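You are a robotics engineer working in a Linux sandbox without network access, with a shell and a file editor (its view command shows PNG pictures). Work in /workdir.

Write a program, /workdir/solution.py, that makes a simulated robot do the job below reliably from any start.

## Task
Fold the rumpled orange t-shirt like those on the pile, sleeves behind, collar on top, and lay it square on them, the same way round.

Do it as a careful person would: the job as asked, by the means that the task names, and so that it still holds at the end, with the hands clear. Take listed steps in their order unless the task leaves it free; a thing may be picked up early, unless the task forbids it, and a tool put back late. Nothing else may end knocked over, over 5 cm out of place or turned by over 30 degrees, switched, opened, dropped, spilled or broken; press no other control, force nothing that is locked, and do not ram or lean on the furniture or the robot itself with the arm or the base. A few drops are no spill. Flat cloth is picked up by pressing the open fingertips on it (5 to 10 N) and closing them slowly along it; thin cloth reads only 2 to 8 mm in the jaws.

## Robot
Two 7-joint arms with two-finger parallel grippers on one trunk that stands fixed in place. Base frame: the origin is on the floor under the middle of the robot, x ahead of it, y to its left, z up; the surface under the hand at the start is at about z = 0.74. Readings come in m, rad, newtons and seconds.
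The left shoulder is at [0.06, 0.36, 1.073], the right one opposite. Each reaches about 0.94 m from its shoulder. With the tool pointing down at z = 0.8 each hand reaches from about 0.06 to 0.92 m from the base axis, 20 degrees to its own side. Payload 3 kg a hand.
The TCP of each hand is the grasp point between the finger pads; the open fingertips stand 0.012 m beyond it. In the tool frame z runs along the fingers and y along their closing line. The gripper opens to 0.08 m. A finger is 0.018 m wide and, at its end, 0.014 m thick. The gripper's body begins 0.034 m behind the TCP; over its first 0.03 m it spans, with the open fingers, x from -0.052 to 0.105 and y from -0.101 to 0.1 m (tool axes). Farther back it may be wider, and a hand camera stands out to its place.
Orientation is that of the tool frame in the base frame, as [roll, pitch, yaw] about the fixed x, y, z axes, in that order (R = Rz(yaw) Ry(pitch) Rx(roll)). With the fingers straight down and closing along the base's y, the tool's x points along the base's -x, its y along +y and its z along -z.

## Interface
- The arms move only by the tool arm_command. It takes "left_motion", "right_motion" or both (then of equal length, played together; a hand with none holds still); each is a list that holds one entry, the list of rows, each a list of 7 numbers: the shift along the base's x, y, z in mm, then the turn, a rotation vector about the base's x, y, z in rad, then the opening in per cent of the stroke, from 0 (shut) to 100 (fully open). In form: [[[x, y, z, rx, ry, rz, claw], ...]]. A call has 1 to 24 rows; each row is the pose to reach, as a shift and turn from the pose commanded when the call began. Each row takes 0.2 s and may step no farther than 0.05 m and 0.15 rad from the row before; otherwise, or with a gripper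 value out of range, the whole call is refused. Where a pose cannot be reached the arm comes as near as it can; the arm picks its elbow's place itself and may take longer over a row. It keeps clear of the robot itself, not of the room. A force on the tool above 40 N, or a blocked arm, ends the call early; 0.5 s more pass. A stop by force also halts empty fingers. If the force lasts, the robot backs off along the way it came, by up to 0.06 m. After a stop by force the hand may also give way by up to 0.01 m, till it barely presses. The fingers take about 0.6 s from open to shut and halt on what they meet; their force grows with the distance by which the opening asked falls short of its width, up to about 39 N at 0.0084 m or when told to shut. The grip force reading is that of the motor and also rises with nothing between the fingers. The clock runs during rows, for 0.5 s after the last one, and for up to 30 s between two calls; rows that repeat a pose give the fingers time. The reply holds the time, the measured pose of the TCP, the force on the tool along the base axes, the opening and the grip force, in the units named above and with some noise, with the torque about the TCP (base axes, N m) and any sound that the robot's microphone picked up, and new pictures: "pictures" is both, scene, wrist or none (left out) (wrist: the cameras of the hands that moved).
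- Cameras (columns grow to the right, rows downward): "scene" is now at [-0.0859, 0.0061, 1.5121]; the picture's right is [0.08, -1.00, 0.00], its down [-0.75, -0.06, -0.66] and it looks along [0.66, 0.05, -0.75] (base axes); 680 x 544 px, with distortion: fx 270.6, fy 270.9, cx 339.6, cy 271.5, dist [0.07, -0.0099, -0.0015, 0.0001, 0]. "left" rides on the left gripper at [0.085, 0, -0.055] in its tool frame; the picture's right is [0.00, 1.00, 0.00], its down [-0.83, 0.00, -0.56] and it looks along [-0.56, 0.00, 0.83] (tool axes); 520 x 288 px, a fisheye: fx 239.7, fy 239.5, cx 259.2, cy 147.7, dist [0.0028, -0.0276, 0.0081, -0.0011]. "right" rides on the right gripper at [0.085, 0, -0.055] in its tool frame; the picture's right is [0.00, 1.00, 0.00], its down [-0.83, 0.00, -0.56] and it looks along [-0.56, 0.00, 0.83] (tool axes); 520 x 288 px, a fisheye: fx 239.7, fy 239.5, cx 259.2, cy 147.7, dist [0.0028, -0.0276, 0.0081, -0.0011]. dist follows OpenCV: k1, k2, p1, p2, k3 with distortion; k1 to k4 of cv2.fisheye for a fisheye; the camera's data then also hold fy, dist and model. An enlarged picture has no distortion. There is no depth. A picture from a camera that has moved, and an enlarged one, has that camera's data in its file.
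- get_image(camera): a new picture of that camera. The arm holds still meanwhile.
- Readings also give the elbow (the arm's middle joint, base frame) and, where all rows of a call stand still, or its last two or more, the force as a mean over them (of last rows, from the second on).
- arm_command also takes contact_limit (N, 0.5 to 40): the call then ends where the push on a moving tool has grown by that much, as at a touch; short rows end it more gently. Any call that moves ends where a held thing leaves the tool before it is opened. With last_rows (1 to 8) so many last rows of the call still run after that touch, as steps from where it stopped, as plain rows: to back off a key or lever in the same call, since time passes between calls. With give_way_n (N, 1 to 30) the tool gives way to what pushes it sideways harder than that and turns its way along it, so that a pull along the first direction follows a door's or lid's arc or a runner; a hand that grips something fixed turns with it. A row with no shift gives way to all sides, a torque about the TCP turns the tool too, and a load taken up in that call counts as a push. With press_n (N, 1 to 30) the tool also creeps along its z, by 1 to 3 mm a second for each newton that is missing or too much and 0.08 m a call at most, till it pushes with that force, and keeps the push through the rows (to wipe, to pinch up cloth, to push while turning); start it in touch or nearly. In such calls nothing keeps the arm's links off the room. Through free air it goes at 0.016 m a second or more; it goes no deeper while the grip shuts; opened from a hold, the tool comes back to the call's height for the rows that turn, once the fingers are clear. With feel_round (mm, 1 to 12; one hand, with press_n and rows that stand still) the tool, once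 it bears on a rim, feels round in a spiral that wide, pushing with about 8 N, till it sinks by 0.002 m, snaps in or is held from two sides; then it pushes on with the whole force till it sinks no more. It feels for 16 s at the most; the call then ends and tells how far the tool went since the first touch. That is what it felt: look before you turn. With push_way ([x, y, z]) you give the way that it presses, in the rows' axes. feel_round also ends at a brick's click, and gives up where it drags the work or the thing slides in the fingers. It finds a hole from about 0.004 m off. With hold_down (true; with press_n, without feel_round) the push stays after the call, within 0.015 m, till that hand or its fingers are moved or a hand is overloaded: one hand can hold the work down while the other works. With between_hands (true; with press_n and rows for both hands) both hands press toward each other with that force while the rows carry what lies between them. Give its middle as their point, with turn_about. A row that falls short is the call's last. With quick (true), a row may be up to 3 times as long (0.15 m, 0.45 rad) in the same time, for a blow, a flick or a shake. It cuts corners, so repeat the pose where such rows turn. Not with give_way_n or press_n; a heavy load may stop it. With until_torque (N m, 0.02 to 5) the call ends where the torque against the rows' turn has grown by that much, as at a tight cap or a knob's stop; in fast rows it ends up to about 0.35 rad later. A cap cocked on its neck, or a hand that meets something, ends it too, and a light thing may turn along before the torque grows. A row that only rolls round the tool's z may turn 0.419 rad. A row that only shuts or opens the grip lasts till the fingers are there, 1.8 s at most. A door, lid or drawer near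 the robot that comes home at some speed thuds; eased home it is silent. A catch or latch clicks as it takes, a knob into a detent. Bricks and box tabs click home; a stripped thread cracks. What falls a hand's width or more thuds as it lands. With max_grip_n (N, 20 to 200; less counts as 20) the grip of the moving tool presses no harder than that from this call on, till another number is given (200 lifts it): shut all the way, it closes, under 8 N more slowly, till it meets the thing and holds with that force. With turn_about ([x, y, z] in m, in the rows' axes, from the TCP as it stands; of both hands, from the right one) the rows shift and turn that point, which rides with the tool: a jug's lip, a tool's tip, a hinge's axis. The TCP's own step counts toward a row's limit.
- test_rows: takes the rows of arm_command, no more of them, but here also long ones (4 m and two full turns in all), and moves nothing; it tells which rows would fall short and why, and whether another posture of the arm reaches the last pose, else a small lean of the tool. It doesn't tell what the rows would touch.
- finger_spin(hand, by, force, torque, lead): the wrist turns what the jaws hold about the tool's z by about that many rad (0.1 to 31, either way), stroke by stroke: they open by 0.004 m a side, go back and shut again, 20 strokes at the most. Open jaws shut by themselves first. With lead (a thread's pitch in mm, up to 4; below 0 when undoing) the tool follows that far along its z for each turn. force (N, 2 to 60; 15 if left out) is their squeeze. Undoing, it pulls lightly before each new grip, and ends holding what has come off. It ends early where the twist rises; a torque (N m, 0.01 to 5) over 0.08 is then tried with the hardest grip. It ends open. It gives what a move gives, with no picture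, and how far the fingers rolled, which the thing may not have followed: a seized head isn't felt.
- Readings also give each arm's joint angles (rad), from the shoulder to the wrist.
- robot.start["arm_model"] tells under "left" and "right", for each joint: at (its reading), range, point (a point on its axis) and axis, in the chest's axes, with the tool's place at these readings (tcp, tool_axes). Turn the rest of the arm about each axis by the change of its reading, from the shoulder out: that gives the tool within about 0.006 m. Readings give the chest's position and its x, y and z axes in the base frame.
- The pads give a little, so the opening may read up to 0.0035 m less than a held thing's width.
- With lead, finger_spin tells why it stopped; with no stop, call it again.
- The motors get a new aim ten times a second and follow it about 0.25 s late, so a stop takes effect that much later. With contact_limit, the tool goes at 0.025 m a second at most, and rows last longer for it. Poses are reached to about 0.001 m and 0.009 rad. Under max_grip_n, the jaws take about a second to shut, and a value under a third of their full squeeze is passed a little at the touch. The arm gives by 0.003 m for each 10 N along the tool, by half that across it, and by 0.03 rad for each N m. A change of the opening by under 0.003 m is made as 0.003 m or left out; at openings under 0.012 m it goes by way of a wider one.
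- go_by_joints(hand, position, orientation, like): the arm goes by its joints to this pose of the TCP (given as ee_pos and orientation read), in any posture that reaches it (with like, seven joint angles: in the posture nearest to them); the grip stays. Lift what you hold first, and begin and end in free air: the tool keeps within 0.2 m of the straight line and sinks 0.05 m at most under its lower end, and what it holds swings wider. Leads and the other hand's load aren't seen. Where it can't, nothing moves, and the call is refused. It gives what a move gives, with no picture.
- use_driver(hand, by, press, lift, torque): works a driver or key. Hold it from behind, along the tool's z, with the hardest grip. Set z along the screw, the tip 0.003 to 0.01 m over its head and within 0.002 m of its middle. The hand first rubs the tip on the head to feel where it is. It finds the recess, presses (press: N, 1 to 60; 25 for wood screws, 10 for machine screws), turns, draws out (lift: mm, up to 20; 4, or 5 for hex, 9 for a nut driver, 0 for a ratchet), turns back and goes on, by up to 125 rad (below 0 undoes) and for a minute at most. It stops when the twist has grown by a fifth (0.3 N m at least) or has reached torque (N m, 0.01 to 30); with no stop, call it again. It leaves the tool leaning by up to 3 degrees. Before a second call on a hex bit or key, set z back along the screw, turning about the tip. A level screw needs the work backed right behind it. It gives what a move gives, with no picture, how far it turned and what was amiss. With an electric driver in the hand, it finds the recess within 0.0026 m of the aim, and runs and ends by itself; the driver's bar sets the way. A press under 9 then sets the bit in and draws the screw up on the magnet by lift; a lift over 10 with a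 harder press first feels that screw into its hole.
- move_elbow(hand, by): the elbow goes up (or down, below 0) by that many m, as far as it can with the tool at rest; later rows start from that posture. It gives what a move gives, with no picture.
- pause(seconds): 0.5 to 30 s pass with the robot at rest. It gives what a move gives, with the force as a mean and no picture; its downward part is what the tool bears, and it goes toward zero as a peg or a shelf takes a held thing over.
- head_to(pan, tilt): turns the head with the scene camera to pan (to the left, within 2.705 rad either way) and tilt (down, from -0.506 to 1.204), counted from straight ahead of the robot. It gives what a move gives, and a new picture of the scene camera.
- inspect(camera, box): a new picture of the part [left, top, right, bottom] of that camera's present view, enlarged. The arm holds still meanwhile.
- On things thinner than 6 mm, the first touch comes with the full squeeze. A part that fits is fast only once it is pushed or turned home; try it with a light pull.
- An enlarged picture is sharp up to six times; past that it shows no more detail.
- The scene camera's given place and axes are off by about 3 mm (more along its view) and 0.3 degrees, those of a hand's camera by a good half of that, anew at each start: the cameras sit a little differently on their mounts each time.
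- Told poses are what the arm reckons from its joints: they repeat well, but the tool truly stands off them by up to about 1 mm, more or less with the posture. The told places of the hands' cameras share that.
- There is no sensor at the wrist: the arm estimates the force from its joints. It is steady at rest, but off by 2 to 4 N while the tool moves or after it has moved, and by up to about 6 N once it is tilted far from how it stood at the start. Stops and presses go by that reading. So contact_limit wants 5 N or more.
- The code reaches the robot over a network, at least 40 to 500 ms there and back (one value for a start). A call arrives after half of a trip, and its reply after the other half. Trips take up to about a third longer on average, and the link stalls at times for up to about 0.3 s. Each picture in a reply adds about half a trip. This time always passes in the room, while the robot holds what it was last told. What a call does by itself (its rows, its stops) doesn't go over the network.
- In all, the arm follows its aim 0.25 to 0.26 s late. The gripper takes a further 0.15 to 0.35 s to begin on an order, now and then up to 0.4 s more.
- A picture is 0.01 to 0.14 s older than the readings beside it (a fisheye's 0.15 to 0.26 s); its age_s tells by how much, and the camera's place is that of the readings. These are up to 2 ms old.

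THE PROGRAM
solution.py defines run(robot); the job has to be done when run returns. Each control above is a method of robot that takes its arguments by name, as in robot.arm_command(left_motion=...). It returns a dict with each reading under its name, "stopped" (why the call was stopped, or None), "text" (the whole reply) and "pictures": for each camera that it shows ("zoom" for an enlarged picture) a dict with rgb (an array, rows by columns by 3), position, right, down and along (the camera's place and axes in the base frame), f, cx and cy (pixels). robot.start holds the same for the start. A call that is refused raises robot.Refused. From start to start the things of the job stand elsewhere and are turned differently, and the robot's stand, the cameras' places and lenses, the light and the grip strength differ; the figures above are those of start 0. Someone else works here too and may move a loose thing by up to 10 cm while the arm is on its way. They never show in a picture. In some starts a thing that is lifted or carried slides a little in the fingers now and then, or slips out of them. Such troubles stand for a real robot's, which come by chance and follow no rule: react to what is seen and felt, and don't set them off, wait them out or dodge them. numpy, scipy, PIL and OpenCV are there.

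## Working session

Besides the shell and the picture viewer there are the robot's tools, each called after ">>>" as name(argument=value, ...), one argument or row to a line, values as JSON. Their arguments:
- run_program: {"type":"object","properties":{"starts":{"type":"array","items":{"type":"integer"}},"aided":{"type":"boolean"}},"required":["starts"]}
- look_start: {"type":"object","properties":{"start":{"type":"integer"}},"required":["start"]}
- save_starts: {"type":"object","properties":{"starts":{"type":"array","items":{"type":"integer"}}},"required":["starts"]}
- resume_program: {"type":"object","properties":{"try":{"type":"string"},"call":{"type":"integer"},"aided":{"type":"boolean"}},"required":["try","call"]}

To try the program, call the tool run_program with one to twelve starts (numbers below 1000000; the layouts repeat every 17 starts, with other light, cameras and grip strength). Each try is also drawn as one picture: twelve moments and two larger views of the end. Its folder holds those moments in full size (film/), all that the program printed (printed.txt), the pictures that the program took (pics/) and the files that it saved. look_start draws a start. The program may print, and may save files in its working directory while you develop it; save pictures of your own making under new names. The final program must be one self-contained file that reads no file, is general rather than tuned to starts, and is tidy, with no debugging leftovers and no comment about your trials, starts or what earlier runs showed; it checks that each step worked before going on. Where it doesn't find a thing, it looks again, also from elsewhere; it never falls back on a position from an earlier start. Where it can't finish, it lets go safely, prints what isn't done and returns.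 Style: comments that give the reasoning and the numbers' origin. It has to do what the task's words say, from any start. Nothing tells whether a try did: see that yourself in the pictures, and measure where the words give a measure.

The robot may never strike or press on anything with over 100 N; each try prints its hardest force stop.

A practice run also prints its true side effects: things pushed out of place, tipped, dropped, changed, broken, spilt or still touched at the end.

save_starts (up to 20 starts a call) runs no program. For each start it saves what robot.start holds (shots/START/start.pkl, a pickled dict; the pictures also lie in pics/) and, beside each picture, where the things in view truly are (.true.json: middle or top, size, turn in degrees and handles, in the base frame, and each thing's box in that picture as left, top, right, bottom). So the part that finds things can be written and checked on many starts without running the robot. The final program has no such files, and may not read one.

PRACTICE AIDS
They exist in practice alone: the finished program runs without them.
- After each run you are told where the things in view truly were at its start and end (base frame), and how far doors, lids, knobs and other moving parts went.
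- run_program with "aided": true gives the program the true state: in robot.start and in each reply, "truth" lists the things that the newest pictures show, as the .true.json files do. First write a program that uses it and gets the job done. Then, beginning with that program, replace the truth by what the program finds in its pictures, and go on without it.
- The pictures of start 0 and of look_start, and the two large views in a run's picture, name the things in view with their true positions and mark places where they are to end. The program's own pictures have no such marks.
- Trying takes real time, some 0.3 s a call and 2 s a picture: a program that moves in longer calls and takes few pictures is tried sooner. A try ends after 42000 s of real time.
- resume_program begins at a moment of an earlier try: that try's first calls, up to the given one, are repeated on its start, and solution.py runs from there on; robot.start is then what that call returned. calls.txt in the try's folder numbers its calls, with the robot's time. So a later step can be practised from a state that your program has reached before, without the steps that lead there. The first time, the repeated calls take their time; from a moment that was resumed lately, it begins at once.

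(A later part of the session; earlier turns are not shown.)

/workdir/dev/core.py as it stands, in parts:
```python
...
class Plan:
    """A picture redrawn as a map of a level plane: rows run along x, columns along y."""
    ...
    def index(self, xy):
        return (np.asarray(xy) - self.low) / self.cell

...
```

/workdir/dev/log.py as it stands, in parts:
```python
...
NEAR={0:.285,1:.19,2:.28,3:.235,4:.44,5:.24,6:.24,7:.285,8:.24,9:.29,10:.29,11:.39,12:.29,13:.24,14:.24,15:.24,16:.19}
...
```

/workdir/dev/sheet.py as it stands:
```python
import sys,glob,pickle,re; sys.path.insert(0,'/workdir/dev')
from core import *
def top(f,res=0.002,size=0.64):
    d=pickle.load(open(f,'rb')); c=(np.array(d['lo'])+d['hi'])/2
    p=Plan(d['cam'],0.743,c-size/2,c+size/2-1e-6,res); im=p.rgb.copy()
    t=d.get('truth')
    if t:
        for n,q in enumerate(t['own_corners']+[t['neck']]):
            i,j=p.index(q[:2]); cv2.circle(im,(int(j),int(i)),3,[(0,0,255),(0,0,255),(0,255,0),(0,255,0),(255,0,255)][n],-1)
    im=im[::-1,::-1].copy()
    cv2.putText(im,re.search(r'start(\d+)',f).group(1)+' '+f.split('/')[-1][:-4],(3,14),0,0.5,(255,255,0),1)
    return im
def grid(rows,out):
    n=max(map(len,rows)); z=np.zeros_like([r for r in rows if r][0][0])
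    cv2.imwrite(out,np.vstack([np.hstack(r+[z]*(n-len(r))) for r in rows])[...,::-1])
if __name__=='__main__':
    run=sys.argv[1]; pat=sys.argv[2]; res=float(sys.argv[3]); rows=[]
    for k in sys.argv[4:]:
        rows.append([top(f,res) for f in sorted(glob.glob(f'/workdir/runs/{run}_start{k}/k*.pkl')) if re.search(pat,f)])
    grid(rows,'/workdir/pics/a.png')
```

View /workdir/pics/a.png

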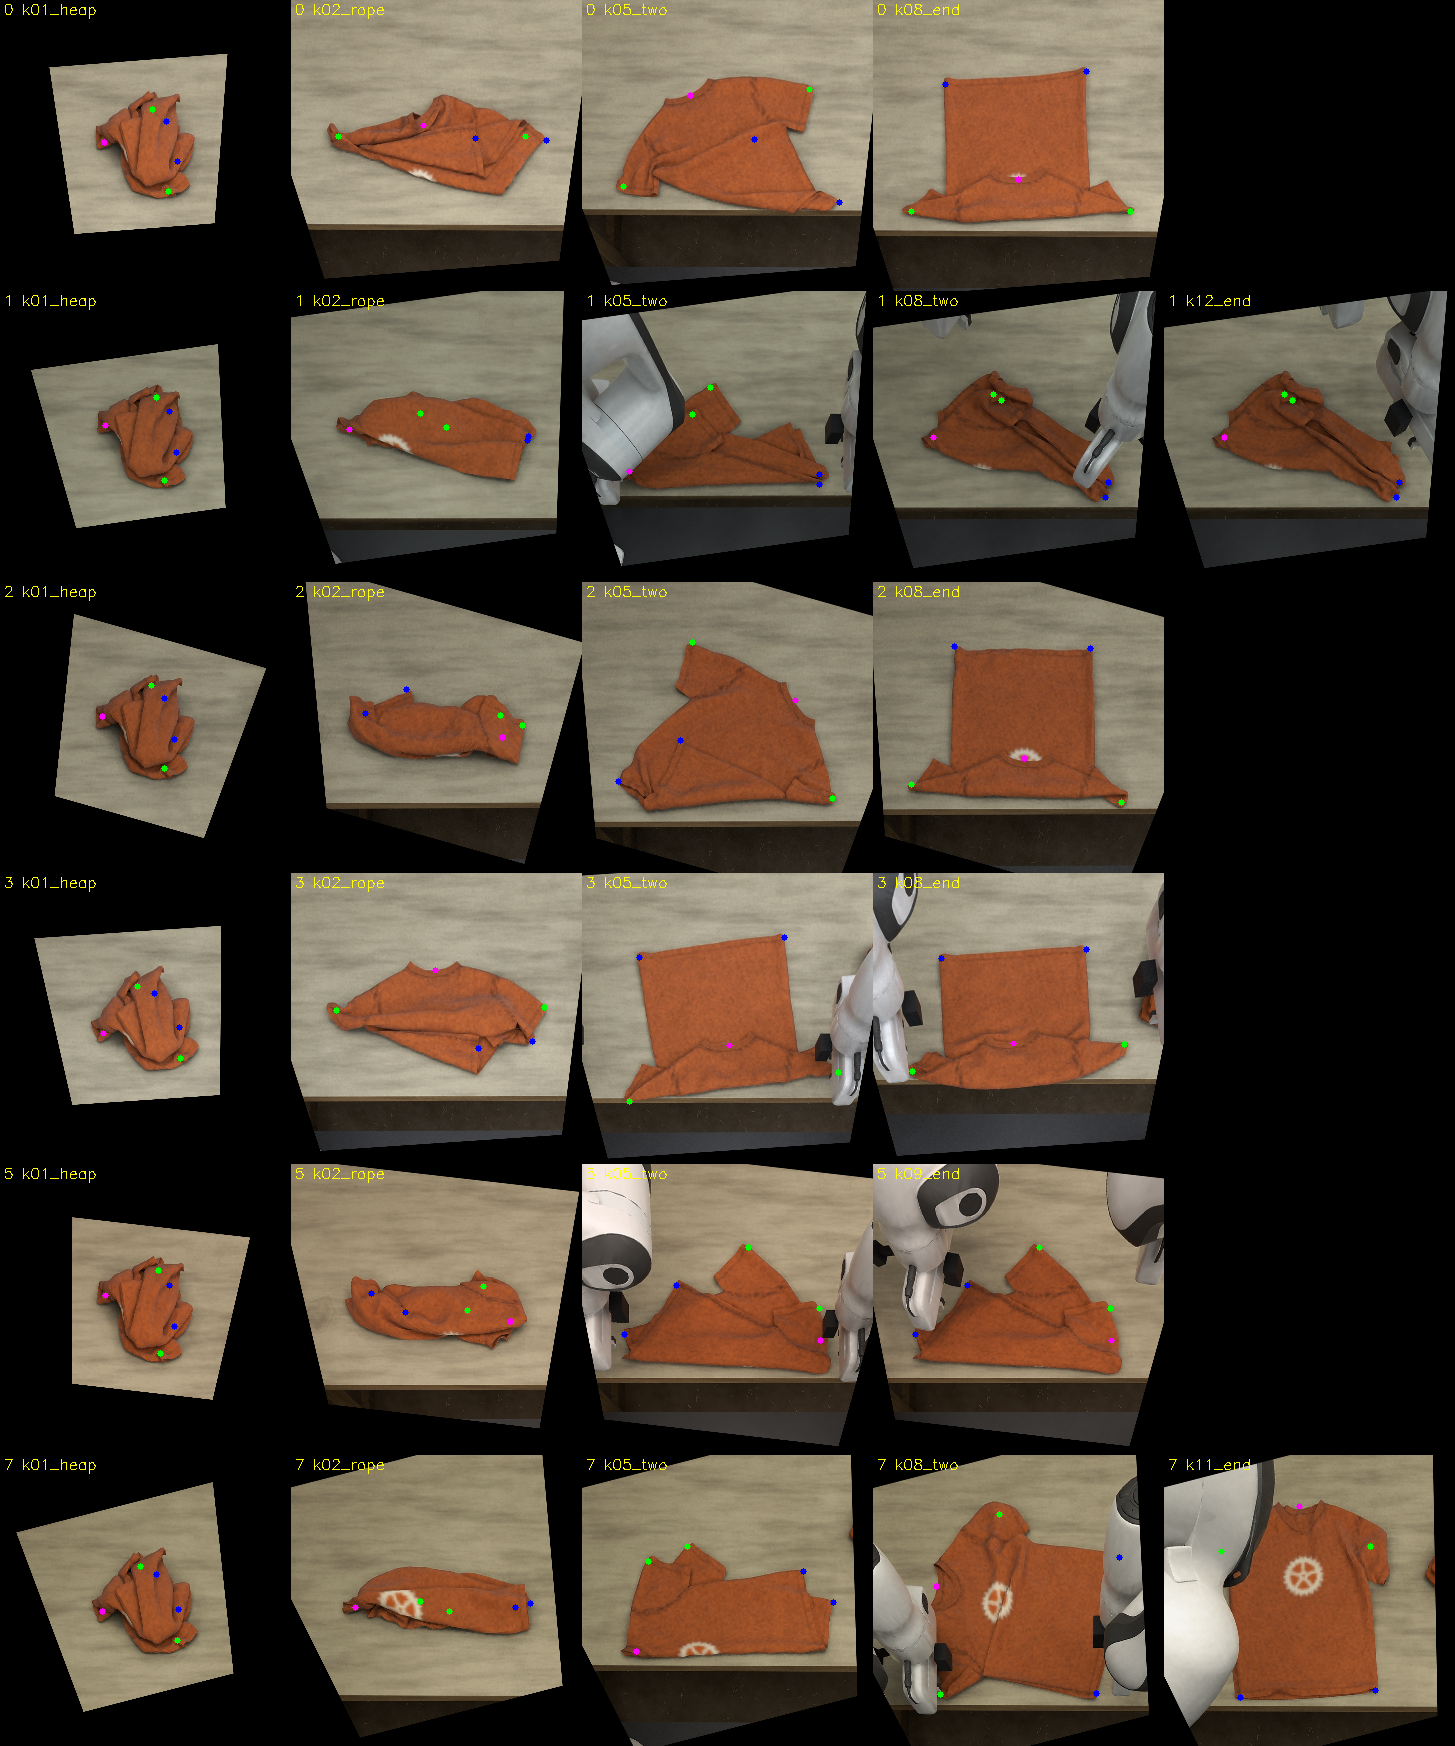

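```bash
cd /workdir; python3 dev/sheet.py 004 'rope|two|end' 0.002 8 9 10 12 13 15; cp pics/a.png pics/b.png; ls runs/002_start0/pics | head -30; ls runs/003_start0 runs/003_start0/pics; ls pics
```

```text
000_left.json
000_left.png
000_right.json
000_right.png
000_scene.json
000_scene.png
001_zoom.json
001_zoom.png
002_zoom.json
002_zoom.png
004_left.json
004_left.png
005_right.json
005_right.png
008_left.json
008_left.png
009_right.json
009_right.png
015_scene.json
015_scene.png
runs/003_start0:
calls.txt
film
film.png
hang.pkl
pics
printed.txt
solution.py

runs/003_start0/pics:
000_left.json
000_left.png
000_right.json
000_right.png
000_scene.json
000_scene.png
007_zoom.json
007_zoom.png
a.png
all.png
b.png
```

View /workdir/pics/b.png

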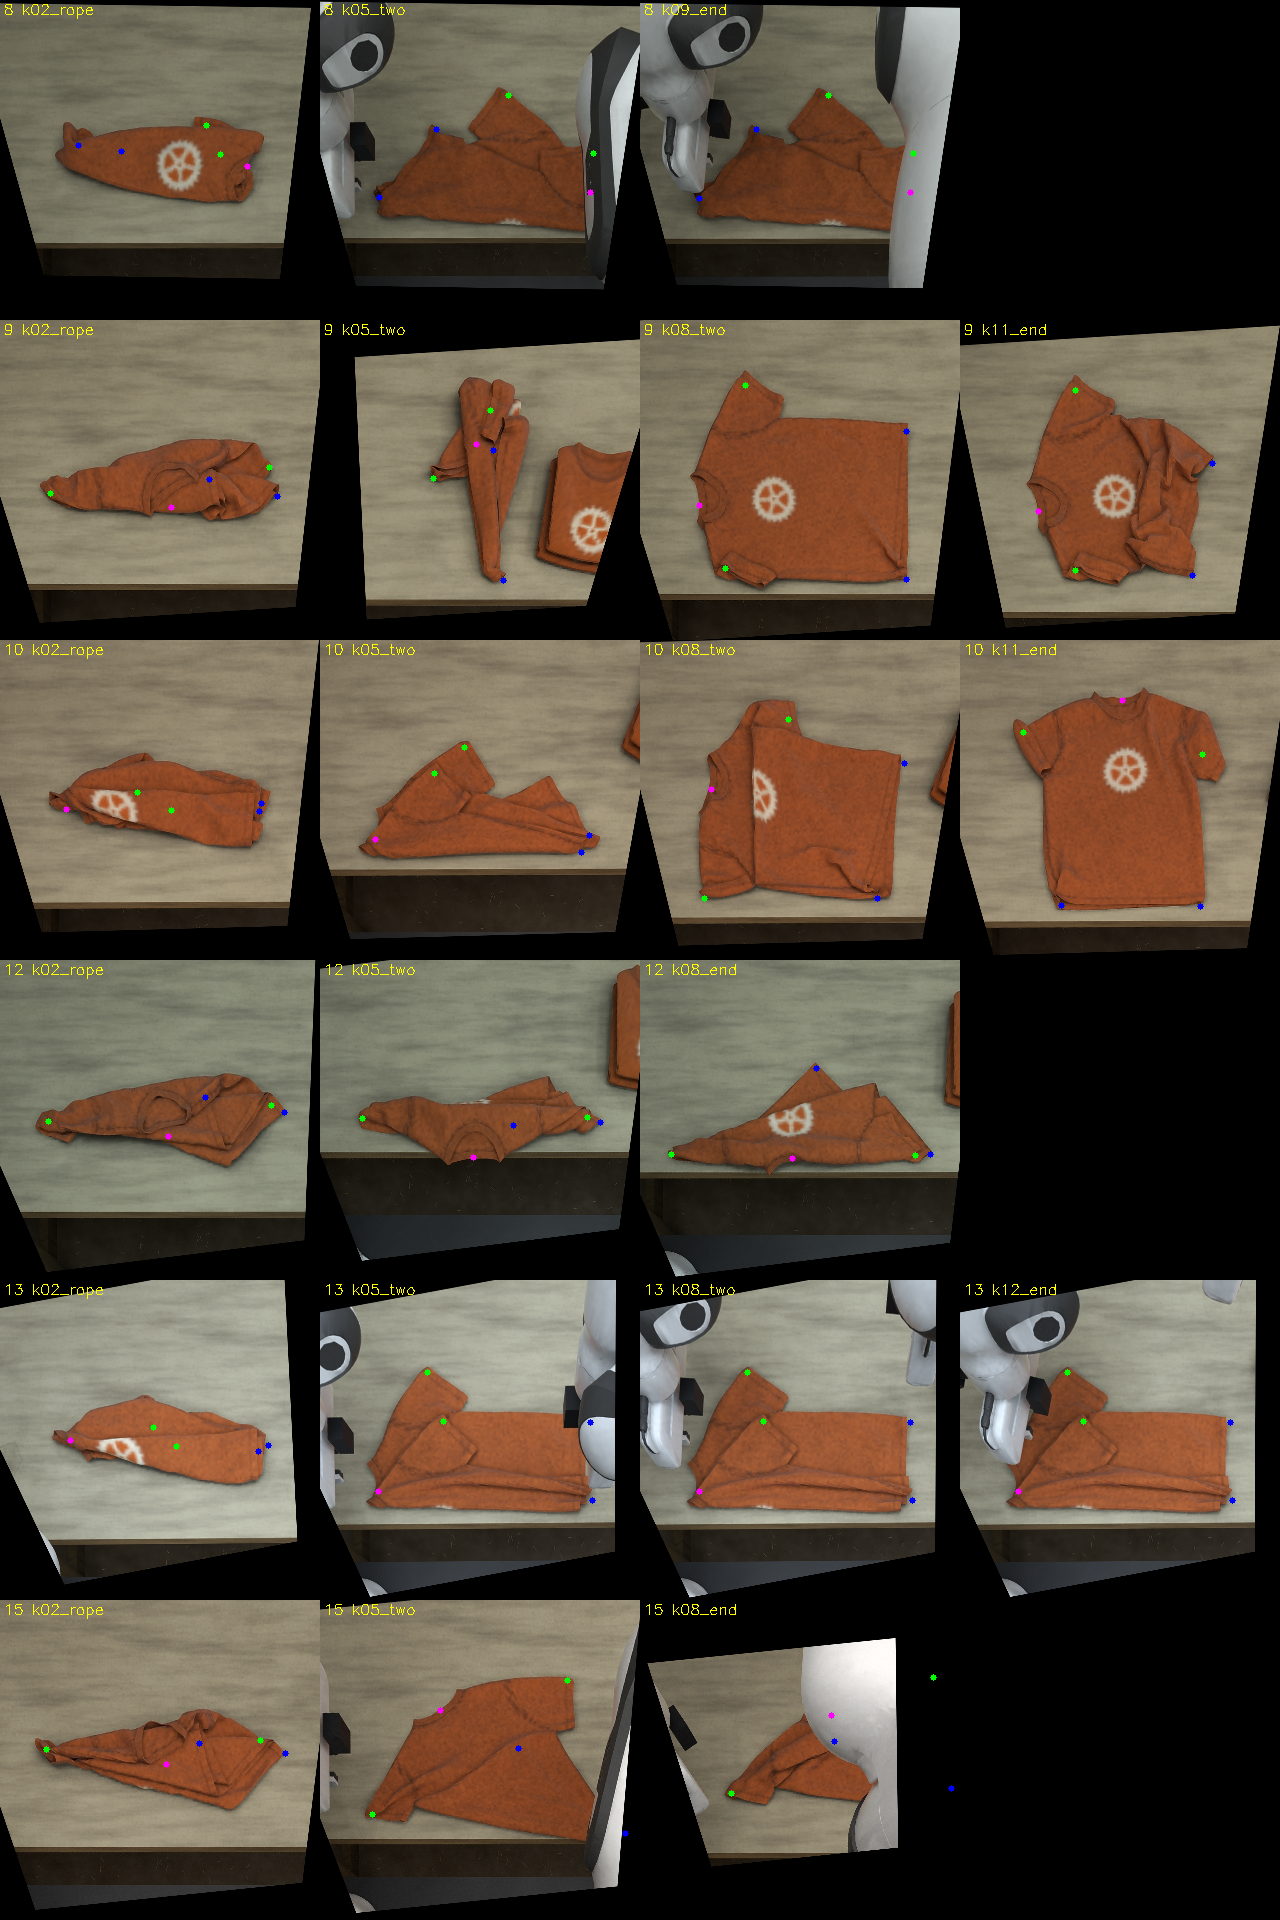

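View /workdir/runs/002_start0/pics/002_zoom.png

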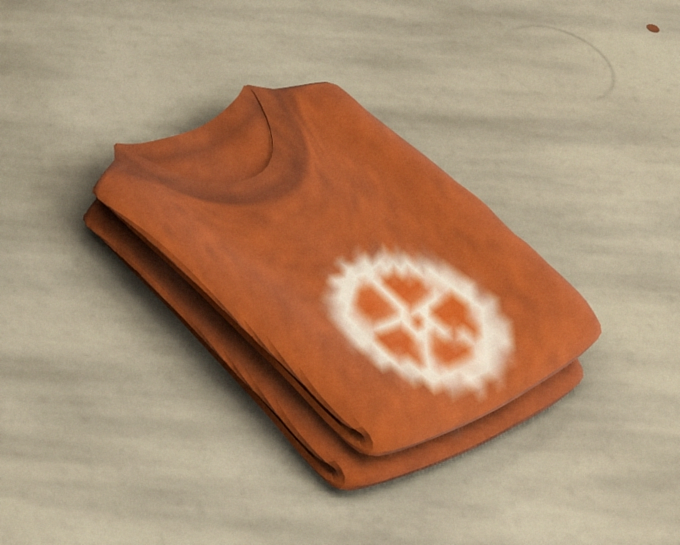

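```bash
cd /workdir; python3 - <<'E'
import json,sys
sys.path.insert(0,'dev')
from log import NEAR
for k in range(17):
    t=json.load(open(f'shots/{k}/pics/000_scene.true.json'))['things']
    s=[a for a in t if 'own_corners' in a][0]; p=[a for a in t if 'yaw' in a]
    print(k,'near',NEAR[k],'heap',s['centre'][:2],'pile',p[0]['centre'],p[0]['size'],'collar dir',p[0]['yaw']+90,p[1]['yaw']+90, [round(a-b,3) for a,b in zip(p[0]['centre'],p[1]['centre'])], len(t))
E
cat runs/004_start10/calls.txt | head -70
```

```text
0 near 0.285 heap [0.578, -0.022] pile [0.529, -0.428, 0.771] [0.189, 0.229, 0.021] collar dir 32.0 29.0 [0.004, 0.002, 0.021] 3
1 near 0.19 heap [0.414, 0.098] pile [0.411, -0.374, 0.771] [0.189, 0.229, 0.021] collar dir 33.0 31.0 [0.005, 0.001, 0.021] 3
2 near 0.28 heap [0.529, -0.112] pile [0.582, -0.482, 0.771] [0.189, 0.229, 0.021] collar dir -30.0 -33.0 [0.002, -0.009, 0.021] 3
3 near 0.235 heap [0.481, 0.085] pile [0.452, -0.391, 0.771] [0.189, 0.229, 0.021] collar dir -14.0 -16.0 [0.002, -0.001, 0.021] 3
4 near 0.44 heap [0.706, 0.048] pile [0.706, -0.412, 0.771] [0.189, 0.229, 0.021] collar dir 16.0 14.0 [0.002, -0.008, 0.021] 3
5 near 0.24 heap [0.55, -0.072] pile [0.585, -0.509, 0.771] [0.189, 0.229, 0.021] collar dir -23.0 -25.0 [0.002, -0.008, 0.021] 3
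6 near 0.24 heap [0.478, 0.159] pile [0.465, -0.196, 0.771] [0.189, 0.229, 0.021] collar dir -9.0 -12.0 [0.002, 0.002, 0.021] 3
7 near 0.285 heap [0.58, 0.14] pile [0.615, -0.278, 0.771] [0.189, 0.229, 0.021] collar dir -33.0 -36.0 [0.001, -0.008, 0.021] 3
8 near 0.24 heap [0.527, 0.013] pile [0.568, -0.41, 0.771] [0.189, 0.229, 0.021] collar dir -5.0 -8.0 [0.001, 0.001, 0.021] 3
9 near 0.29 heap [0.537, 0.023] pile [0.461, -0.435, 0.771] [0.189, 0.229, 0.021] collar dir -9.0 -12.0 [0.002, 0.002, 0.021] 3
10 near 0.29 heap [0.588, -0.052] pile [0.588, -0.36, 0.771] [0.189, 0.229, 0.021] collar dir -23.0 -26.0 [0.001, -0.009, 0.021] 3
11 near 0.39 heap [0.589, -0.115] pile [0.639, -0.433, 0.771] [0.189, 0.229, 0.021] collar dir 6.0 4.0 [0.0, -0.007, 0.021] 3
12 near 0.29 heap [0.605, 0.096] pile [0.525, -0.298, 0.771] [0.189, 0.229, 0.021] collar dir -3.0 -6.0 [0.002, 0.0, 0.021] 3
13 near 0.24 heap [0.55, 0.084] pile [0.496, -0.285, 0.771] [0.189, 0.229, 0.021] collar dir 12.0 9.0 [0.001, -0.01, 0.021] 3
14 near 0.24 heap [0.477, 0.05] pile [0.458, -0.356, 0.771] [0.189, 0.229, 0.021] collar dir -25.0 -27.0 [0.002, -0.009, 0.021] 3
15 near 0.24 heap [0.516, 0.04] pile [0.497, -0.406, 0.771] [0.189, 0.229, 0.021] collar dir -19.0 -21.0 [0.002, -0.006, 0.021] 3
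16 near 0.19 heap [0.428, -0.136] pile [0.411, -0.428, 0.771] [0.189, 0.229, 0.021] collar dir -31.0 -34.0 [0.002, -0.008, 0.021] 3
1 3.3 s arm_command
2 3.4 s inspect
3 3.5 s inspect
4 6.6 s arm_command
5 8.2 s arm_command
6 14.4 s arm_command
7 19.8 s arm_command
8 21.5 s arm_command
9 23.3 s arm_command
10 26.2 s arm_command
11 26.5 s inspect
12 26.6 s inspect
13 30.2 s arm_command
14 32.5 s arm_command
15 34.7 s arm_command
16 38.3 s arm_command
17 38.4 s inspect
18 40.5 s arm_command
19 40.6 s inspect
20 45.5 s arm_command
21 51.4 s arm_command
22 54.8 s arm_command
23 54.8 s inspect
24 55.0 s inspect
25 58.6 s arm_command
26 60.9 s arm_command
27 67.1 s arm_command
28 70.1 s arm_command
29 70.2 s inspect
30 72.6 s arm_command
31 72.7 s inspect
32 77.7 s arm_command
33 80.3 s arm_command
34 83.2 s arm_command
35 83.3 s inspect
36 83.5 s inspect
37 87.3 s arm_command
38 88.9 s arm_command
39 91.9 s arm_command
40 97.3 s arm_command
41 97.4 s inspect
42 99.2 s arm_command
43 99.3 s inspect
44 104.2 s arm_command
45 107.3 s arm_command
46 110.3 s arm_command
47 110.4 s inspect
48 110.5 s inspect
```

```bash
cd /workdir; cat dev/p4.py; grep -v '^      T' runs/005_start16/printed.txt | cut -c1-260 | head -48
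```

```text
def run(robot):
    a=Arms(robot); h='left'; out=open('log.txt','w')
    import builtins,sys
    def say(tag,t0):
        r=a.reading; out.write(f"{tag}: dt={r['t']-t0:.1f} z={r[h+'_ee_pos'][2]} Fz={r[h+'_wrist_force'][2]} gap={r[h+'_finger_gap']} g={r[h+'_grip_force']} {(r['stopped'] or '')[:90]}\n"); out.flush()
    sys.stdout=open('full.txt','w')
    home=np.array([0.55,0.45,0.80])
    def reset(z=0.80,claw=50):
        a.move({h:a.aim(h,at(home,z+0.02),0.0,claw)},{h:a.aim(h,at(home,z),0.0,claw),'rows':3})
    def seq(tag,steps,z=0.80,c0=50,**o):
        reset(z,c0); p=a.pose[h]; t0=a.reading['t']
        a.send([{h:p._replace(pos=p.pos+np.array([d,0,0])/1000,claw=c)} for d,c in steps],**o); say(tag,t0)
    seq('only',[(0,0)])
    seq('only2',[(0,25),(0,0)])
    seq('0.5mm',[(0.5,0),(0.5,0),(0.5,0)])
    seq('1mm',[(1,0),(1,0),(1,0)])
    seq('2mm',[(2,0),(2,0),(2,0)])
    seq('4mm',[(4,0),(4,0),(4,0)])
    seq('ramp1mm',[(1,37),(0,25),(1,12),(0,0),(0,0)])
    seq('ramp2mm',[(2,37),(0,25),(2,12),(0,0),(0,0)])
    seq('open only',[(0,45)],c0=0)
    seq('open 2mm',[(2,45),(2,45),(2,45)],c0=0)
    P=dict(press_n=7,push_way=[0,0,-1])
    for i in range(3):
        seq('press only',[(0,50)]*3+[(0,0)],z=0.756,**P)
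        seq('press 2mm',[(0,50)]*3+[(2,0),(2,0),(2,0)],z=0.756,**P)
        seq('press ramp',[(0,50)]*3+[(1,37),(0,25),(1,12),(0,0),(0,0)],z=0.756,**P)
    seq('press still',[(0,50)]*3,z=0.757,**P)
    seq('touch',[(0,50)],z=0.76); p=a.pose[h]; t0=a.reading['t']
    a.move({h:p._replace(pos=p.pos-UP*0.02)},step=0.003,contact_limit=5); say('touch',t0)
    seq('max only',[(0,0)],max_grip_n=40)
    for i in range(2):
        seq('max press only',[(0,50)]*3+[(0,0)],z=0.756,max_grip_n=40,**P)
    seq('max 2mm',[(2,0),(2,0),(2,0),(2,0)],max_grip_n=40)
    # posture near the body and far out
    for xy,yaw in [((0.42,0.30),-1.57),((0.38,0.2),-1.57),((0.34,0.15),-1.57),((0.34,0.0),-1.57),((0.45,0.5),-1.2),((0.8,0.2),-3.14),((0.85,0.1),-3.3),((0.86,0.0),-3.4),((0.6,-0.3),-3.9),((0.45,0.5),-1.2)]:
        for z in (0.92,0.78,0.92):
            ok=a.move({h:a.aim(h,at(xy,z),yaw,50)}); r=a.reading
            if z<0.8 or not ok: out.write(f"{xy} {z} {ok} lean={np.linalg.norm(a.pose[h].lean):.2f} {r[h+'_ee_pos']} {r[h+'_joint angles']} {r[h+'_elbow']} {[l[:150] for l in r['text'].split(chr(10)) if 'short' in l]}\n")
    out.close()
```

```bash
cd /workdir; grep -v '^      T' runs/004_start10/printed.txt | grep -v keep | cut -c1-330 | sed 's/push_way.: .0, 0, -1.//' | head -34
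```

```text
[7s t=3.3] 10 rows   | l [0.4499, 0.5604, 1.0798] err=0 yaw=-1.20 lean=0.00 F=[4.5, -1.4, -2.1] gap=0.04 g=0.2 | r [0.4509, -0.5598, 1.08] err=1 yaw=1.20 lean=0.00 F=[-1.1, -0.1, -0.6] gap=0.0403 g=0.1
[17s t=6.6] 12 rows   | l [0.6066, 0.0452, 0.9119] err=0 yaw=-1.76 lean=0.00 F=[0.1, 0.3, -0.9] gap=0.04 g=0.0
[36s t=8.2] 5 rows   | l [0.6068, 0.0453, 0.7603] err=1 yaw=-1.76 lean=0.00 F=[0.6, -2.0, -1.6] gap=0.04 g=0.1
[243s t=14.4] 4 rows {'press_n': 7, '}  | l [0.6086, 0.0447, 0.7542] err=6 yaw=-1.76 lean=0.00 F=[2.2, -0.9, 7.0] gap=0.0062 g=10.4
[378s t=19.8] 24 rows   | l [0.4878, 0.0832, 0.9355] err=5 yaw=-1.76 lean=0.00 F=[2.7, -0.8, -0.8] gap=0.0047 g=24.4
[424s t=21.5] 6 rows   | l [0.4879, 0.2909, 0.7657] err=5 yaw=-1.76 lean=0.00 F=[1.8, 0.3, -0.8] gap=0.0047 g=23.2
[457s t=23.3] 4 rows   | l [0.4876, 0.2906, 0.9057] err=5 yaw=-1.76 lean=0.00 F=[1.0, 0.0, -3.1] gap=0.0357 g=0.1
[463s t=26.2] 8 rows   | l [0.4484, 0.5601, 1.0754] err=5 yaw=-1.20 lean=0.00 F=[0.7, 2.4, -1.2] gap=0.0387 g=0.1 | r [0.4507, -0.5596, 1.0801] err=1 yaw=1.20 lean=0.00 F=[-1.2, 0.8, -0.9] gap=0.0403 g=0.1
grips {'left': Pose(pos=array([0.49427266, 0.3100031 , 0.752     ]), yaw=-1.5480729659532555, lean=array([ 0., -0.]), claw=50), 'right': Pose(pos=array([ 0.50372734, -0.1060031 ,  0.752     ]), yaw=1.5935196876365376, lean=array([-0.,  0.]), claw=50)}
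[474s t=30.2] 11 rows   | l [0.492, 0.3107, 0.9082] err=4 yaw=-1.55 lean=0.00 F=[2.3, -1.1, -0.6] gap=0.0387 g=0.0 | r [0.5042, -0.107, 0.9121] err=1 yaw=1.59 lean=0.00 F=[-1.3, -1.0, -1.9] gap=0.0403 g=0.0
[506s t=32.5] 5 rows   | l [0.4922, 0.3106, 0.7562] err=4 yaw=-1.55 lean=0.00 F=[1.6, -0.2, 0.0] gap=0.0387 g=0.0 | r [0.5039, -0.1056, 0.7609] err=1 yaw=1.59 lean=0.00 F=[-0.8, -0.7, -2.6] gap=0.0403 g=0.1
[561s t=34.7] 4 rows {'press_n': 7, '}  | l [0.4928, 0.3112, 0.7517] err=9 yaw=-1.55 lean=0.00 F=[1.1, -0.1, 7.2] gap=0.0031 g=24.4 | r [0.5041, -0.1057, 0.7548] err=5 yaw=1.59 lean=0.00 F=[-2.3, -2.3, 6.8] gap=0.0028 g=24.2
[643s t=38.3] 11 rows   | l [0.5395, 0.2582, 1.2167] err=3 yaw=-1.57 lean=0.00 F=[2.4, 0.0, 0.4] gap=0.0031 g=23.9 | r [0.5392, -0.158, 1.2165] err=4 yaw=1.57 lean=0.00 F=[-0.5, -0.2, -0.6] gap=0.0028 g=24.4
[689s t=40.5] 10 rows {'contact_limit': 5} NOT DONE | l [0.5391, 0.2864, 1.2164] err=72 yaw=-1.57 lean=0.00 F=[3.0, -2.6, -2.0] gap=0.0031 g=24.3 | r [0.54, -0.186, 1.2162] err=72 yaw=1.57 lean=0.00 F=[-2.0, 0.9, -1.2] gap=0.0025 g=24.2
   !! stopped in row 4 (left hand): the force on the tool changed by as much as was asked; the commanded pose now lies on the row's line, as far along as the tool got | left joints allow a turn about the tool's z of: [2.269, -3.491] / right joints allow a turn about the tool's z of: [3.316, -2.443] / stopped in row 4 (left hand)
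stretched to 0.4724
[796s t=45.5] 21 rows   | l [0.3403, 0.2816, 0.7659] err=1 yaw=-1.57 lean=0.00 F=[2.7, -2.6, 0.1] gap=0.0031 g=23.7 | r [0.3394, -0.1818, 0.7655] err=1 yaw=1.57 lean=0.00 F=[0.6, 0.4, -1.3] gap=0.0025 g=24.2
[890s t=51.4] 4 rows   | l [0.3399, 0.2816, 0.9056] err=1 yaw=-1.57 lean=0.00 F=[1.9, 0.0, -1.2] gap=0.0363 g=0.1 | r [0.3394, -0.1816, 0.9057] err=1 yaw=1.57 lean=0.00 F=[0.4, 0.8, -1.9] gap=0.0357 g=0.1
[899s t=54.8] 10 rows   | l [0.4502, 0.5597, 1.0807] err=1 yaw=-1.20 lean=0.00 F=[2.9, -0.3, -1.3] gap=0.0391 g=0.0 | r [0.4495, -0.561, 1.08] err=1 yaw=1.20 lean=0.00 F=[-1.2, 0.6, -2.0] gap=0.0387 g=0.1
depth [0.00519917 0.         0.02194385 0.01091548]
pair 0 3
grips {'left': Pose(pos=array([0.52511908, 0.08131368, 0.752     ]), yaw=-2.174570439451581, lean=array([0., 0.]), claw=50), 'right': Pose(pos=array([ 0.3621006 , -0.15505058,  0.752     ]), yaw=0.9670222141382121, lean=array([0., 0.]), claw=50)}
[909s t=58.6] 11 rows   | l [0.5257, 0.0825, 0.9133] err=2 yaw=-2.17 lean=0.00 F=[1.1, -2.3, -2.4] gap=0.0391 g=0.0 | r [0.3614, -0.1551, 0.9126] err=1 yaw=0.97 lean=0.00 F=[-0.3, -2.1, -1.2] gap=0.0387 g=0.1
[945s t=60.9] 5 rows   | l [0.5254, 0.0809, 0.7611] err=1 yaw=-2.17 lean=0.00 F=[1.8, 1.1, -0.1] gap=0.0391 g=0.1 | r [0.3617, -0.156, 0.7605] err=1 yaw=0.97 lean=0.00 F=[-0.9, -0.4, 1.8] gap=0.0387 g=0.0
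[1094s t=67.1] 4 rows {'press_n': 7, '}  | l [0.5257, 0.0808, 0.754] err=6 yaw=-2.17 lean=0.00 F=[0.9, 2.7, 7.0] gap=0.004 g=8.3 | r [0.3616, -0.1554, 0.7583] err=2 yaw=0.97 lean=0.00 F=[-2.1, -0.5, 6.9] gap=0.0034 g=24.0
[1161s t=70.1] 12 rows   | l [0.5388, 0.1939, 1.2168] err=3 yaw=-1.57 lean=0.00 F=[1.1, 0.6, -2.9] gap=0.004 g=7.7 | r [0.5406, -0.0946, 1.2177] err=3 yaw=1.57 lean=0.00 F=[-1.3, -0.7, -1.4] gap=0.0034 g=24.4
[1208s t=72.6] 10 rows {'contact_limit': 5} NOT DONE | l [0.5394, 0.2273, 1.2162] err=66 yaw=-1.57 lean=0.00 F=[1.3, -0.9, -2.0] gap=0.0037 g=7.6 | r [0.54, -0.1278, 1.2168] err=66 yaw=1.57 lean=0.00 F=[-0.5, 0.3, -1.7] gap=0.0034 g=24.0
   !! stopped in row 5 (left hand): the force on the tool changed by as much as was asked; the commanded pose now lies on the row's line, as far along as the tool got | left joints allow a turn about the tool's z of: [2.094, -4.189] / right joints allow a turn about the tool's z of: [3.142, -2.443] / stopped in row 5 (left hand)
stretched to 0.35509999999999997
[1307s t=77.7] 21 rows   | l [0.3394, 0.2233, 0.7659] err=1 yaw=-1.57 lean=0.00 F=[2.8, -1.4, 0.3] gap=0.0037 g=7.9 | r [0.3402, -0.1227, 0.7661] err=1 yaw=1.57 lean=0.00 F=[-0.4, 0.2, -0.1] gap=0.0034 g=24.4
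[1334s t=80.3] 4 rows   | l [0.3404, 0.2229, 0.9057] err=1 yaw=-1.57 lean=0.00 F=[0.3, -1.6, -1.5] gap=0.0357 g=0.0 | r [0.3398, -0.1233, 0.9056] err=1 yaw=1.57 lean=0.00 F=[-1.3, -1.3, -2.1] gap=0.0363 g=0.0
[1339s t=83.2] 11 rows   | l [0.45, 0.5611, 1.0804] err=1 yaw=-1.20 lean=0.00 F=[2.8, -1.6, -1.9] gap=0.0387 g=0.0 | r [0.4502, -0.5611, 1.0808] err=1 yaw=1.20 lean=0.00 F=[-0.5, -0.7, -1.4] gap=0.0394 g=0.0
depth [4.9737993e-17 0.0000000e+00 1.8411983e-02 0.0000000e+00]
pair 0 1
```

```bash
cd /workdir; cut -c1-150 runs/005_start16/log.txt | head -24; grep -h 'press_n' runs/004_start*/printed.txt | sed 's/.*t=\([0-9.]*\)\] \([0-9]*\) rows/\2 rows/; s/{.*}//; s/err=[0-9]* yaw=[-0-9.]* //g' | cut -c1-200 | awk 'NR%3==0'; grep -h -B1 '!!' runs/004_start*/printed.txt | grep -i -B1 '40 N\|force limit\|above' | cut -c1-420 | head -12
```

```text
only: dt=1.3 z=0.7999 Fz=1.0 gap=0.0 g=26.7 
only2: dt=1.7 z=0.8 Fz=-1.0 gap=0.0 g=27.8 
0.5mm: dt=1.7 z=0.7997 Fz=-0.5 gap=0.0 g=28.1 
1mm: dt=1.6 z=0.8 Fz=0.7 gap=0.0 g=28.1 
2mm: dt=1.3 z=0.8004 Fz=0.8 gap=0.0 g=28.0 
4mm: dt=1.3 z=0.8002 Fz=1.4 gap=0.0 g=28.1 
ramp1mm: dt=2.2 z=0.7999 Fz=0.8 gap=0.0 g=27.6 
ramp2mm: dt=1.7 z=0.8 Fz=0.8 gap=0.0 g=27.8 
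open only: dt=1.3 z=0.8 Fz=0.5 gap=0.0358 g=0.1 
open 2mm: dt=1.3 z=0.7999 Fz=0.1 gap=0.0358 g=0.1 
press only: dt=2.0 z=0.7525 Fz=8.5 gap=0.0 g=28.1 
press 2mm: dt=1.9 z=0.7526 Fz=-0.6 gap=0.0198 g=3.4 stopped in row 6 (left hand): the force on the tool passed its limit at 40 N (the readings
press ramp: dt=3.1 z=0.7525 Fz=8.0 gap=0.0 g=27.8 
press only: dt=1.6 z=0.7522 Fz=0.3 gap=0.0 g=27.7 stopped in row 4 (left hand): the force on the tool passed its limit at 40 N (the readings
press 2mm: dt=1.9 z=0.7524 Fz=7.4 gap=0.0 g=25.2 
press ramp: dt=3.0 z=0.7524 Fz=6.1 gap=0.0 g=27.2 
press only: dt=2.1 z=0.7523 Fz=6.2 gap=0.0 g=27.9 
press 2mm: dt=1.9 z=0.7524 Fz=1.0 gap=0.0 g=0.1 stopped in row 6 (left hand): the force on the tool passed its limit at 40 N (the readings
press ramp: dt=1.4 z=0.7527 Fz=1.1 gap=0.0358 g=3.9 stopped in row 4 (left hand): the force on the tool passed its limit at 40 N (the readings
press still: dt=1.3 z=0.7524 Fz=9.5 gap=0.0403 g=0.0 
touch: dt=0.8 z=0.7559 Fz=1.1 gap=0.0403 g=0.1 
touch: dt=1.4 z=0.7523 Fz=1.4 gap=0.0403 g=0.0 stopped in row 3 (left hand): the force on the tool changed by as much as was asked; the c
max only: dt=1.3 z=0.7997 Fz=1.2 gap=0.0 g=27.1 
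max press only: dt=2.0 z=0.7524 Fz=5.3 gap=0.0 g=27.7 
4 rows   | l [0.3464, 0.3177, 0.7546] lean=0.00 F=[1.2, -1.0, 10.3] gap=0.0036 g=38.9 | r [0.5501, -0.0722, 0.7548] lean=0.00 F=[-2.2, -1.7, 6.5] gap=0.0034 g=39.0
5 rows   | l [0.4171, 0.073, 0.7545] lean=0.00 F=[0.1, 0.2, 6.9] gap=0.0043 g=6.5 | r [0.2379, -0.1531, 0.7567] lean=0.00 F=[0.9, 2.0, 6.9] gap=0.0054 g=20.6
4 rows   | l [0.4928, 0.3112, 0.7517] lean=0.00 F=[1.1, -0.1, 7.2] gap=0.0031 g=24.4 | r [0.5041, -0.1057, 0.7548] lean=0.00 F=[-2.3, -2.3, 6.8] gap=0.0028 g=24.2
4 rows   | l [0.697, 0.0741, 0.7539] lean=0.00 F=[0.8, 0.8, 5.7] gap=0.0039 g=8.8
5 rows   | l [0.5795, 0.179, 0.7561] lean=0.00 F=[1.6, -0.1, 8.3] gap=0.0045 g=42.8
5 rows   | l [0.3718, 0.2519, 0.8419] lean=0.06 F=[1.5, -0.6, -0.2] gap=0.0 g=33.5 | r [0.3675, -0.0898, 0.9307] lean=0.00 F=[-0.1, -0.6, 3.0] gap=0.0 g=33.3
5 rows   | l [0.291, 0.2945, 0.7542] lean=0.00 F=[-1.5, 0.6, 7.0] gap=0.0044 g=22.1 | r [0.5465, -0.0771, 0.7548] lean=0.00 F=[-1.4, -0.5, 7.1] gap=0.0039 g=6.2
4 rows   | l [0.6636, 0.1322, 0.7543] lean=0.00 F=[0.1, 0.8, 7.1] gap=0.0029 g=20.9 | r [0.337, -0.1612, 0.7558] lean=0.00 F=[0.6, 0.0, 6.2] gap=0.0043 g=21.1
5 rows   | l [0.2393, 0.1928, 0.7545] lean=0.00 F=[0.7, -0.6, 9.6] gap=0.0032 g=24.5 | r [0.3, -0.2457, 0.7524] lean=0.00 F=[-1.3, -2.0, 7.6] gap=0.0044 g=24.5
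5 rows   | l [0.3585, 0.178, 0.8292] lean=0.01 F=[0.7, 0.6, -0.1] gap=0.0 g=32.4 | r [0.3187, -0.187, 0.7838] lean=0.01 F=[0.2, -0.2, -0.4] gap=0.0 g=32.2
5 rows   | l [0.5393, 0.2074, 0.7542] lean=0.00 F=[-2.0, -1.8, 7.8] gap=0.0036 g=8.1 | r [0.425, -0.0981, 0.7547] lean=0.00 F=[-2.6, 0.2, 6.8] gap=0.003 g=6.4
4 rows  NOT DONE | l [0.4111, 0.3111, 0.7535] lean=0.00 F=[-3.2, -1.5, 0.9] gap=0.031 g=1.7 | r [0.4419, -0.0776, 0.758] lean=0.00 F=[0.5, -0.9, 2.6] gap=0.0022 g=43.3
5 rows   | l [0.4887, 0.3101, 0.7546] lean=0.00 F=[-1.2, 0.4, 7.0] gap=0.0028 g=5.2 | r [0.4827, -0.1413, 0.7549] lean=0.00 F=[-0.7, -2.1, 7.2] gap=0.0036 g=21.0
[657s t=35.3] 5 rows {'press_n': 7, 'push_way': [0, 0, -1]} NOT DONE | l [0.4434, 0.3871, 0.7528] err=7 yaw=-1.62 lean=0.00 F=[0.7, -1.5, 2.2] gap=0.0034 g=12.0 | r [0.4237, -0.0102, 0.762] err=2 yaw=1.52 lean=0.00 F=[-0.5, 0.4, 4.9] gap=0.0061 g=27.2
   !! stopped in row 5 (left hand): the force on the tool passed its limit at 40 N (the readings are from after the stop); the commanded pose is now the measured one | left joints allow a turn about the tool's z of: [2.793, -4.712] / right joints allow a turn about the tool's z of: [3.665, -3.665] / stops so far: 1, the hardest at 40 N / stopped in row 5 (left hand): the force on the tool passed its limit at 40 N (th
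--
[785s t=40.1] 11 rows {'contact_limit': 5} NOT DONE | l [0.4901, 0.3431, 1.2198] err=81 yaw=-1.57 lean=0.00 F=[0.3, -2.4, 1.7] gap=0.0034 g=12.0 | r [0.4893, -0.0927, 1.2193] err=82 yaw=1.57 lean=0.00 F=[-0.3, 4.4, 0.4] gap=0.006 g=26.6
   !! stopped in row 3 (right hand): the force on the tool changed by as much as was asked; the commanded pose now lies on the row's line, as far along as the tool got | left joints allow a turn about the tool's z of: [3.142, -4.712] / right joints allow a turn about the tool's z of: [3.142, -2.618] / stops so far: 1, the hardest at 40 N / stopped in row 3 (right hand): the force on the tool changed by as much as was
--
[989s t=49.2] 4 rows  NOT DONE | l [0.2893, 0.3379, 0.8719] err=33 yaw=-1.57 lean=0.00 F=[0.9, -1.0, 2.0] gap=0.0355 g=0.1 | r [0.2902, -0.0882, 0.9051] err=0 yaw=1.57 lean=0.00 F=[0.1, 0.3, 0.3] gap=0.036 g=0.0
   !! None | left hand out of reach, approached as far as the arm can: row 4 (row 4: joint 6, 7 at its end (1 is at the shoulder); short by 0.033 m and 0.0 rad) / left joints allow a turn about the tool's z of: [0.0, -6.283] / right joints allow a turn about the tool's z of: [3.491, -3.665] / stops so far: 1, the hardest at 40 N
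--
[991s t=50.0] 13 rows  NOT DONE | l [0.2893, 0.3372, 0.8736] err=344 yaw=-1.20 lean=0.00 F=[2.0, -0.9, 0.5] gap=0.0355 g=0.1 | r [0.291, -0.088, 0.9278] err=521 yaw=1.20 lean=0.00 F=[-0.5, -0.2, -2.2] gap=0.036 g=0.0
   !! None | left hand out of reach, approached as far as the arm can: row 1 (row 1: joint 6, 7 at its end (1 is at the shoulder); short by 0.038 m and 0.0 rad) / left joints allow a turn about the tool's z of: [0.0, -6.283] / right joints allow a turn about the tool's z of: [3.491, -3.665] / stops so far: 1, the hardest at 40 N
--
```

```bash
cd /workdir; cat > dev/view.py <<'E'
import sys,pickle; sys.path.insert(0,'/workdir/dev')
from core import *
def gridded(f,res=0.0008,z=0.743,c=None,size=0.6):
    d=pickle.load(open(f,'rb')); c=(np.array(d['lo'])+d['hi'])/2 if c is None else np.array(c)
    lo=np.round((c-size/2)/0.05)*0.05
    p=Plan(d['cam'],z,lo,lo+size-1e-6,res); im=p.rgb[::-1,::-1].copy(); n=im.shape[0]
    for k in np.arange(0,size,0.05):
        i=int(round(n-1-k/res))
        for j in np.arange(0,size,0.05):
            jj=int(round(n-1-j/res)); cv2.drawMarker(im,(jj,i),(0,255,255),cv2.MARKER_CROSS,5,1)
        cv2.putText(im,f'{lo[0]+k:.2f}',(0,i-2),0,0.4,(255,255,0),1); cv2.putText(im,f'{lo[1]+k:.2f}',(i-30,10),0,0.4,(255,255,0),1)
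    t=d.get('truth')
    if t:
        for m,q in enumerate(t['own_corners']+[t['neck']]):
            i,j=p.index(q[:2]); cv2.circle(im,(int(n-1-j),int(n-1-i)),3,[(0,0,255),(0,0,255),(0,255,0),(0,255,0),(255,0,255)][m],-1)
    return im
if __name__=='__main__':
    cv2.imwrite('/workdir/pics/a.png',np.hstack([gridded(f) for f in sys.argv[1:]])[...,::-1])
E
python3 dev/view.py runs/004_start9/k08_two.pkl runs/004_start10/k11_end.pkl
```

```text
(no output)
```

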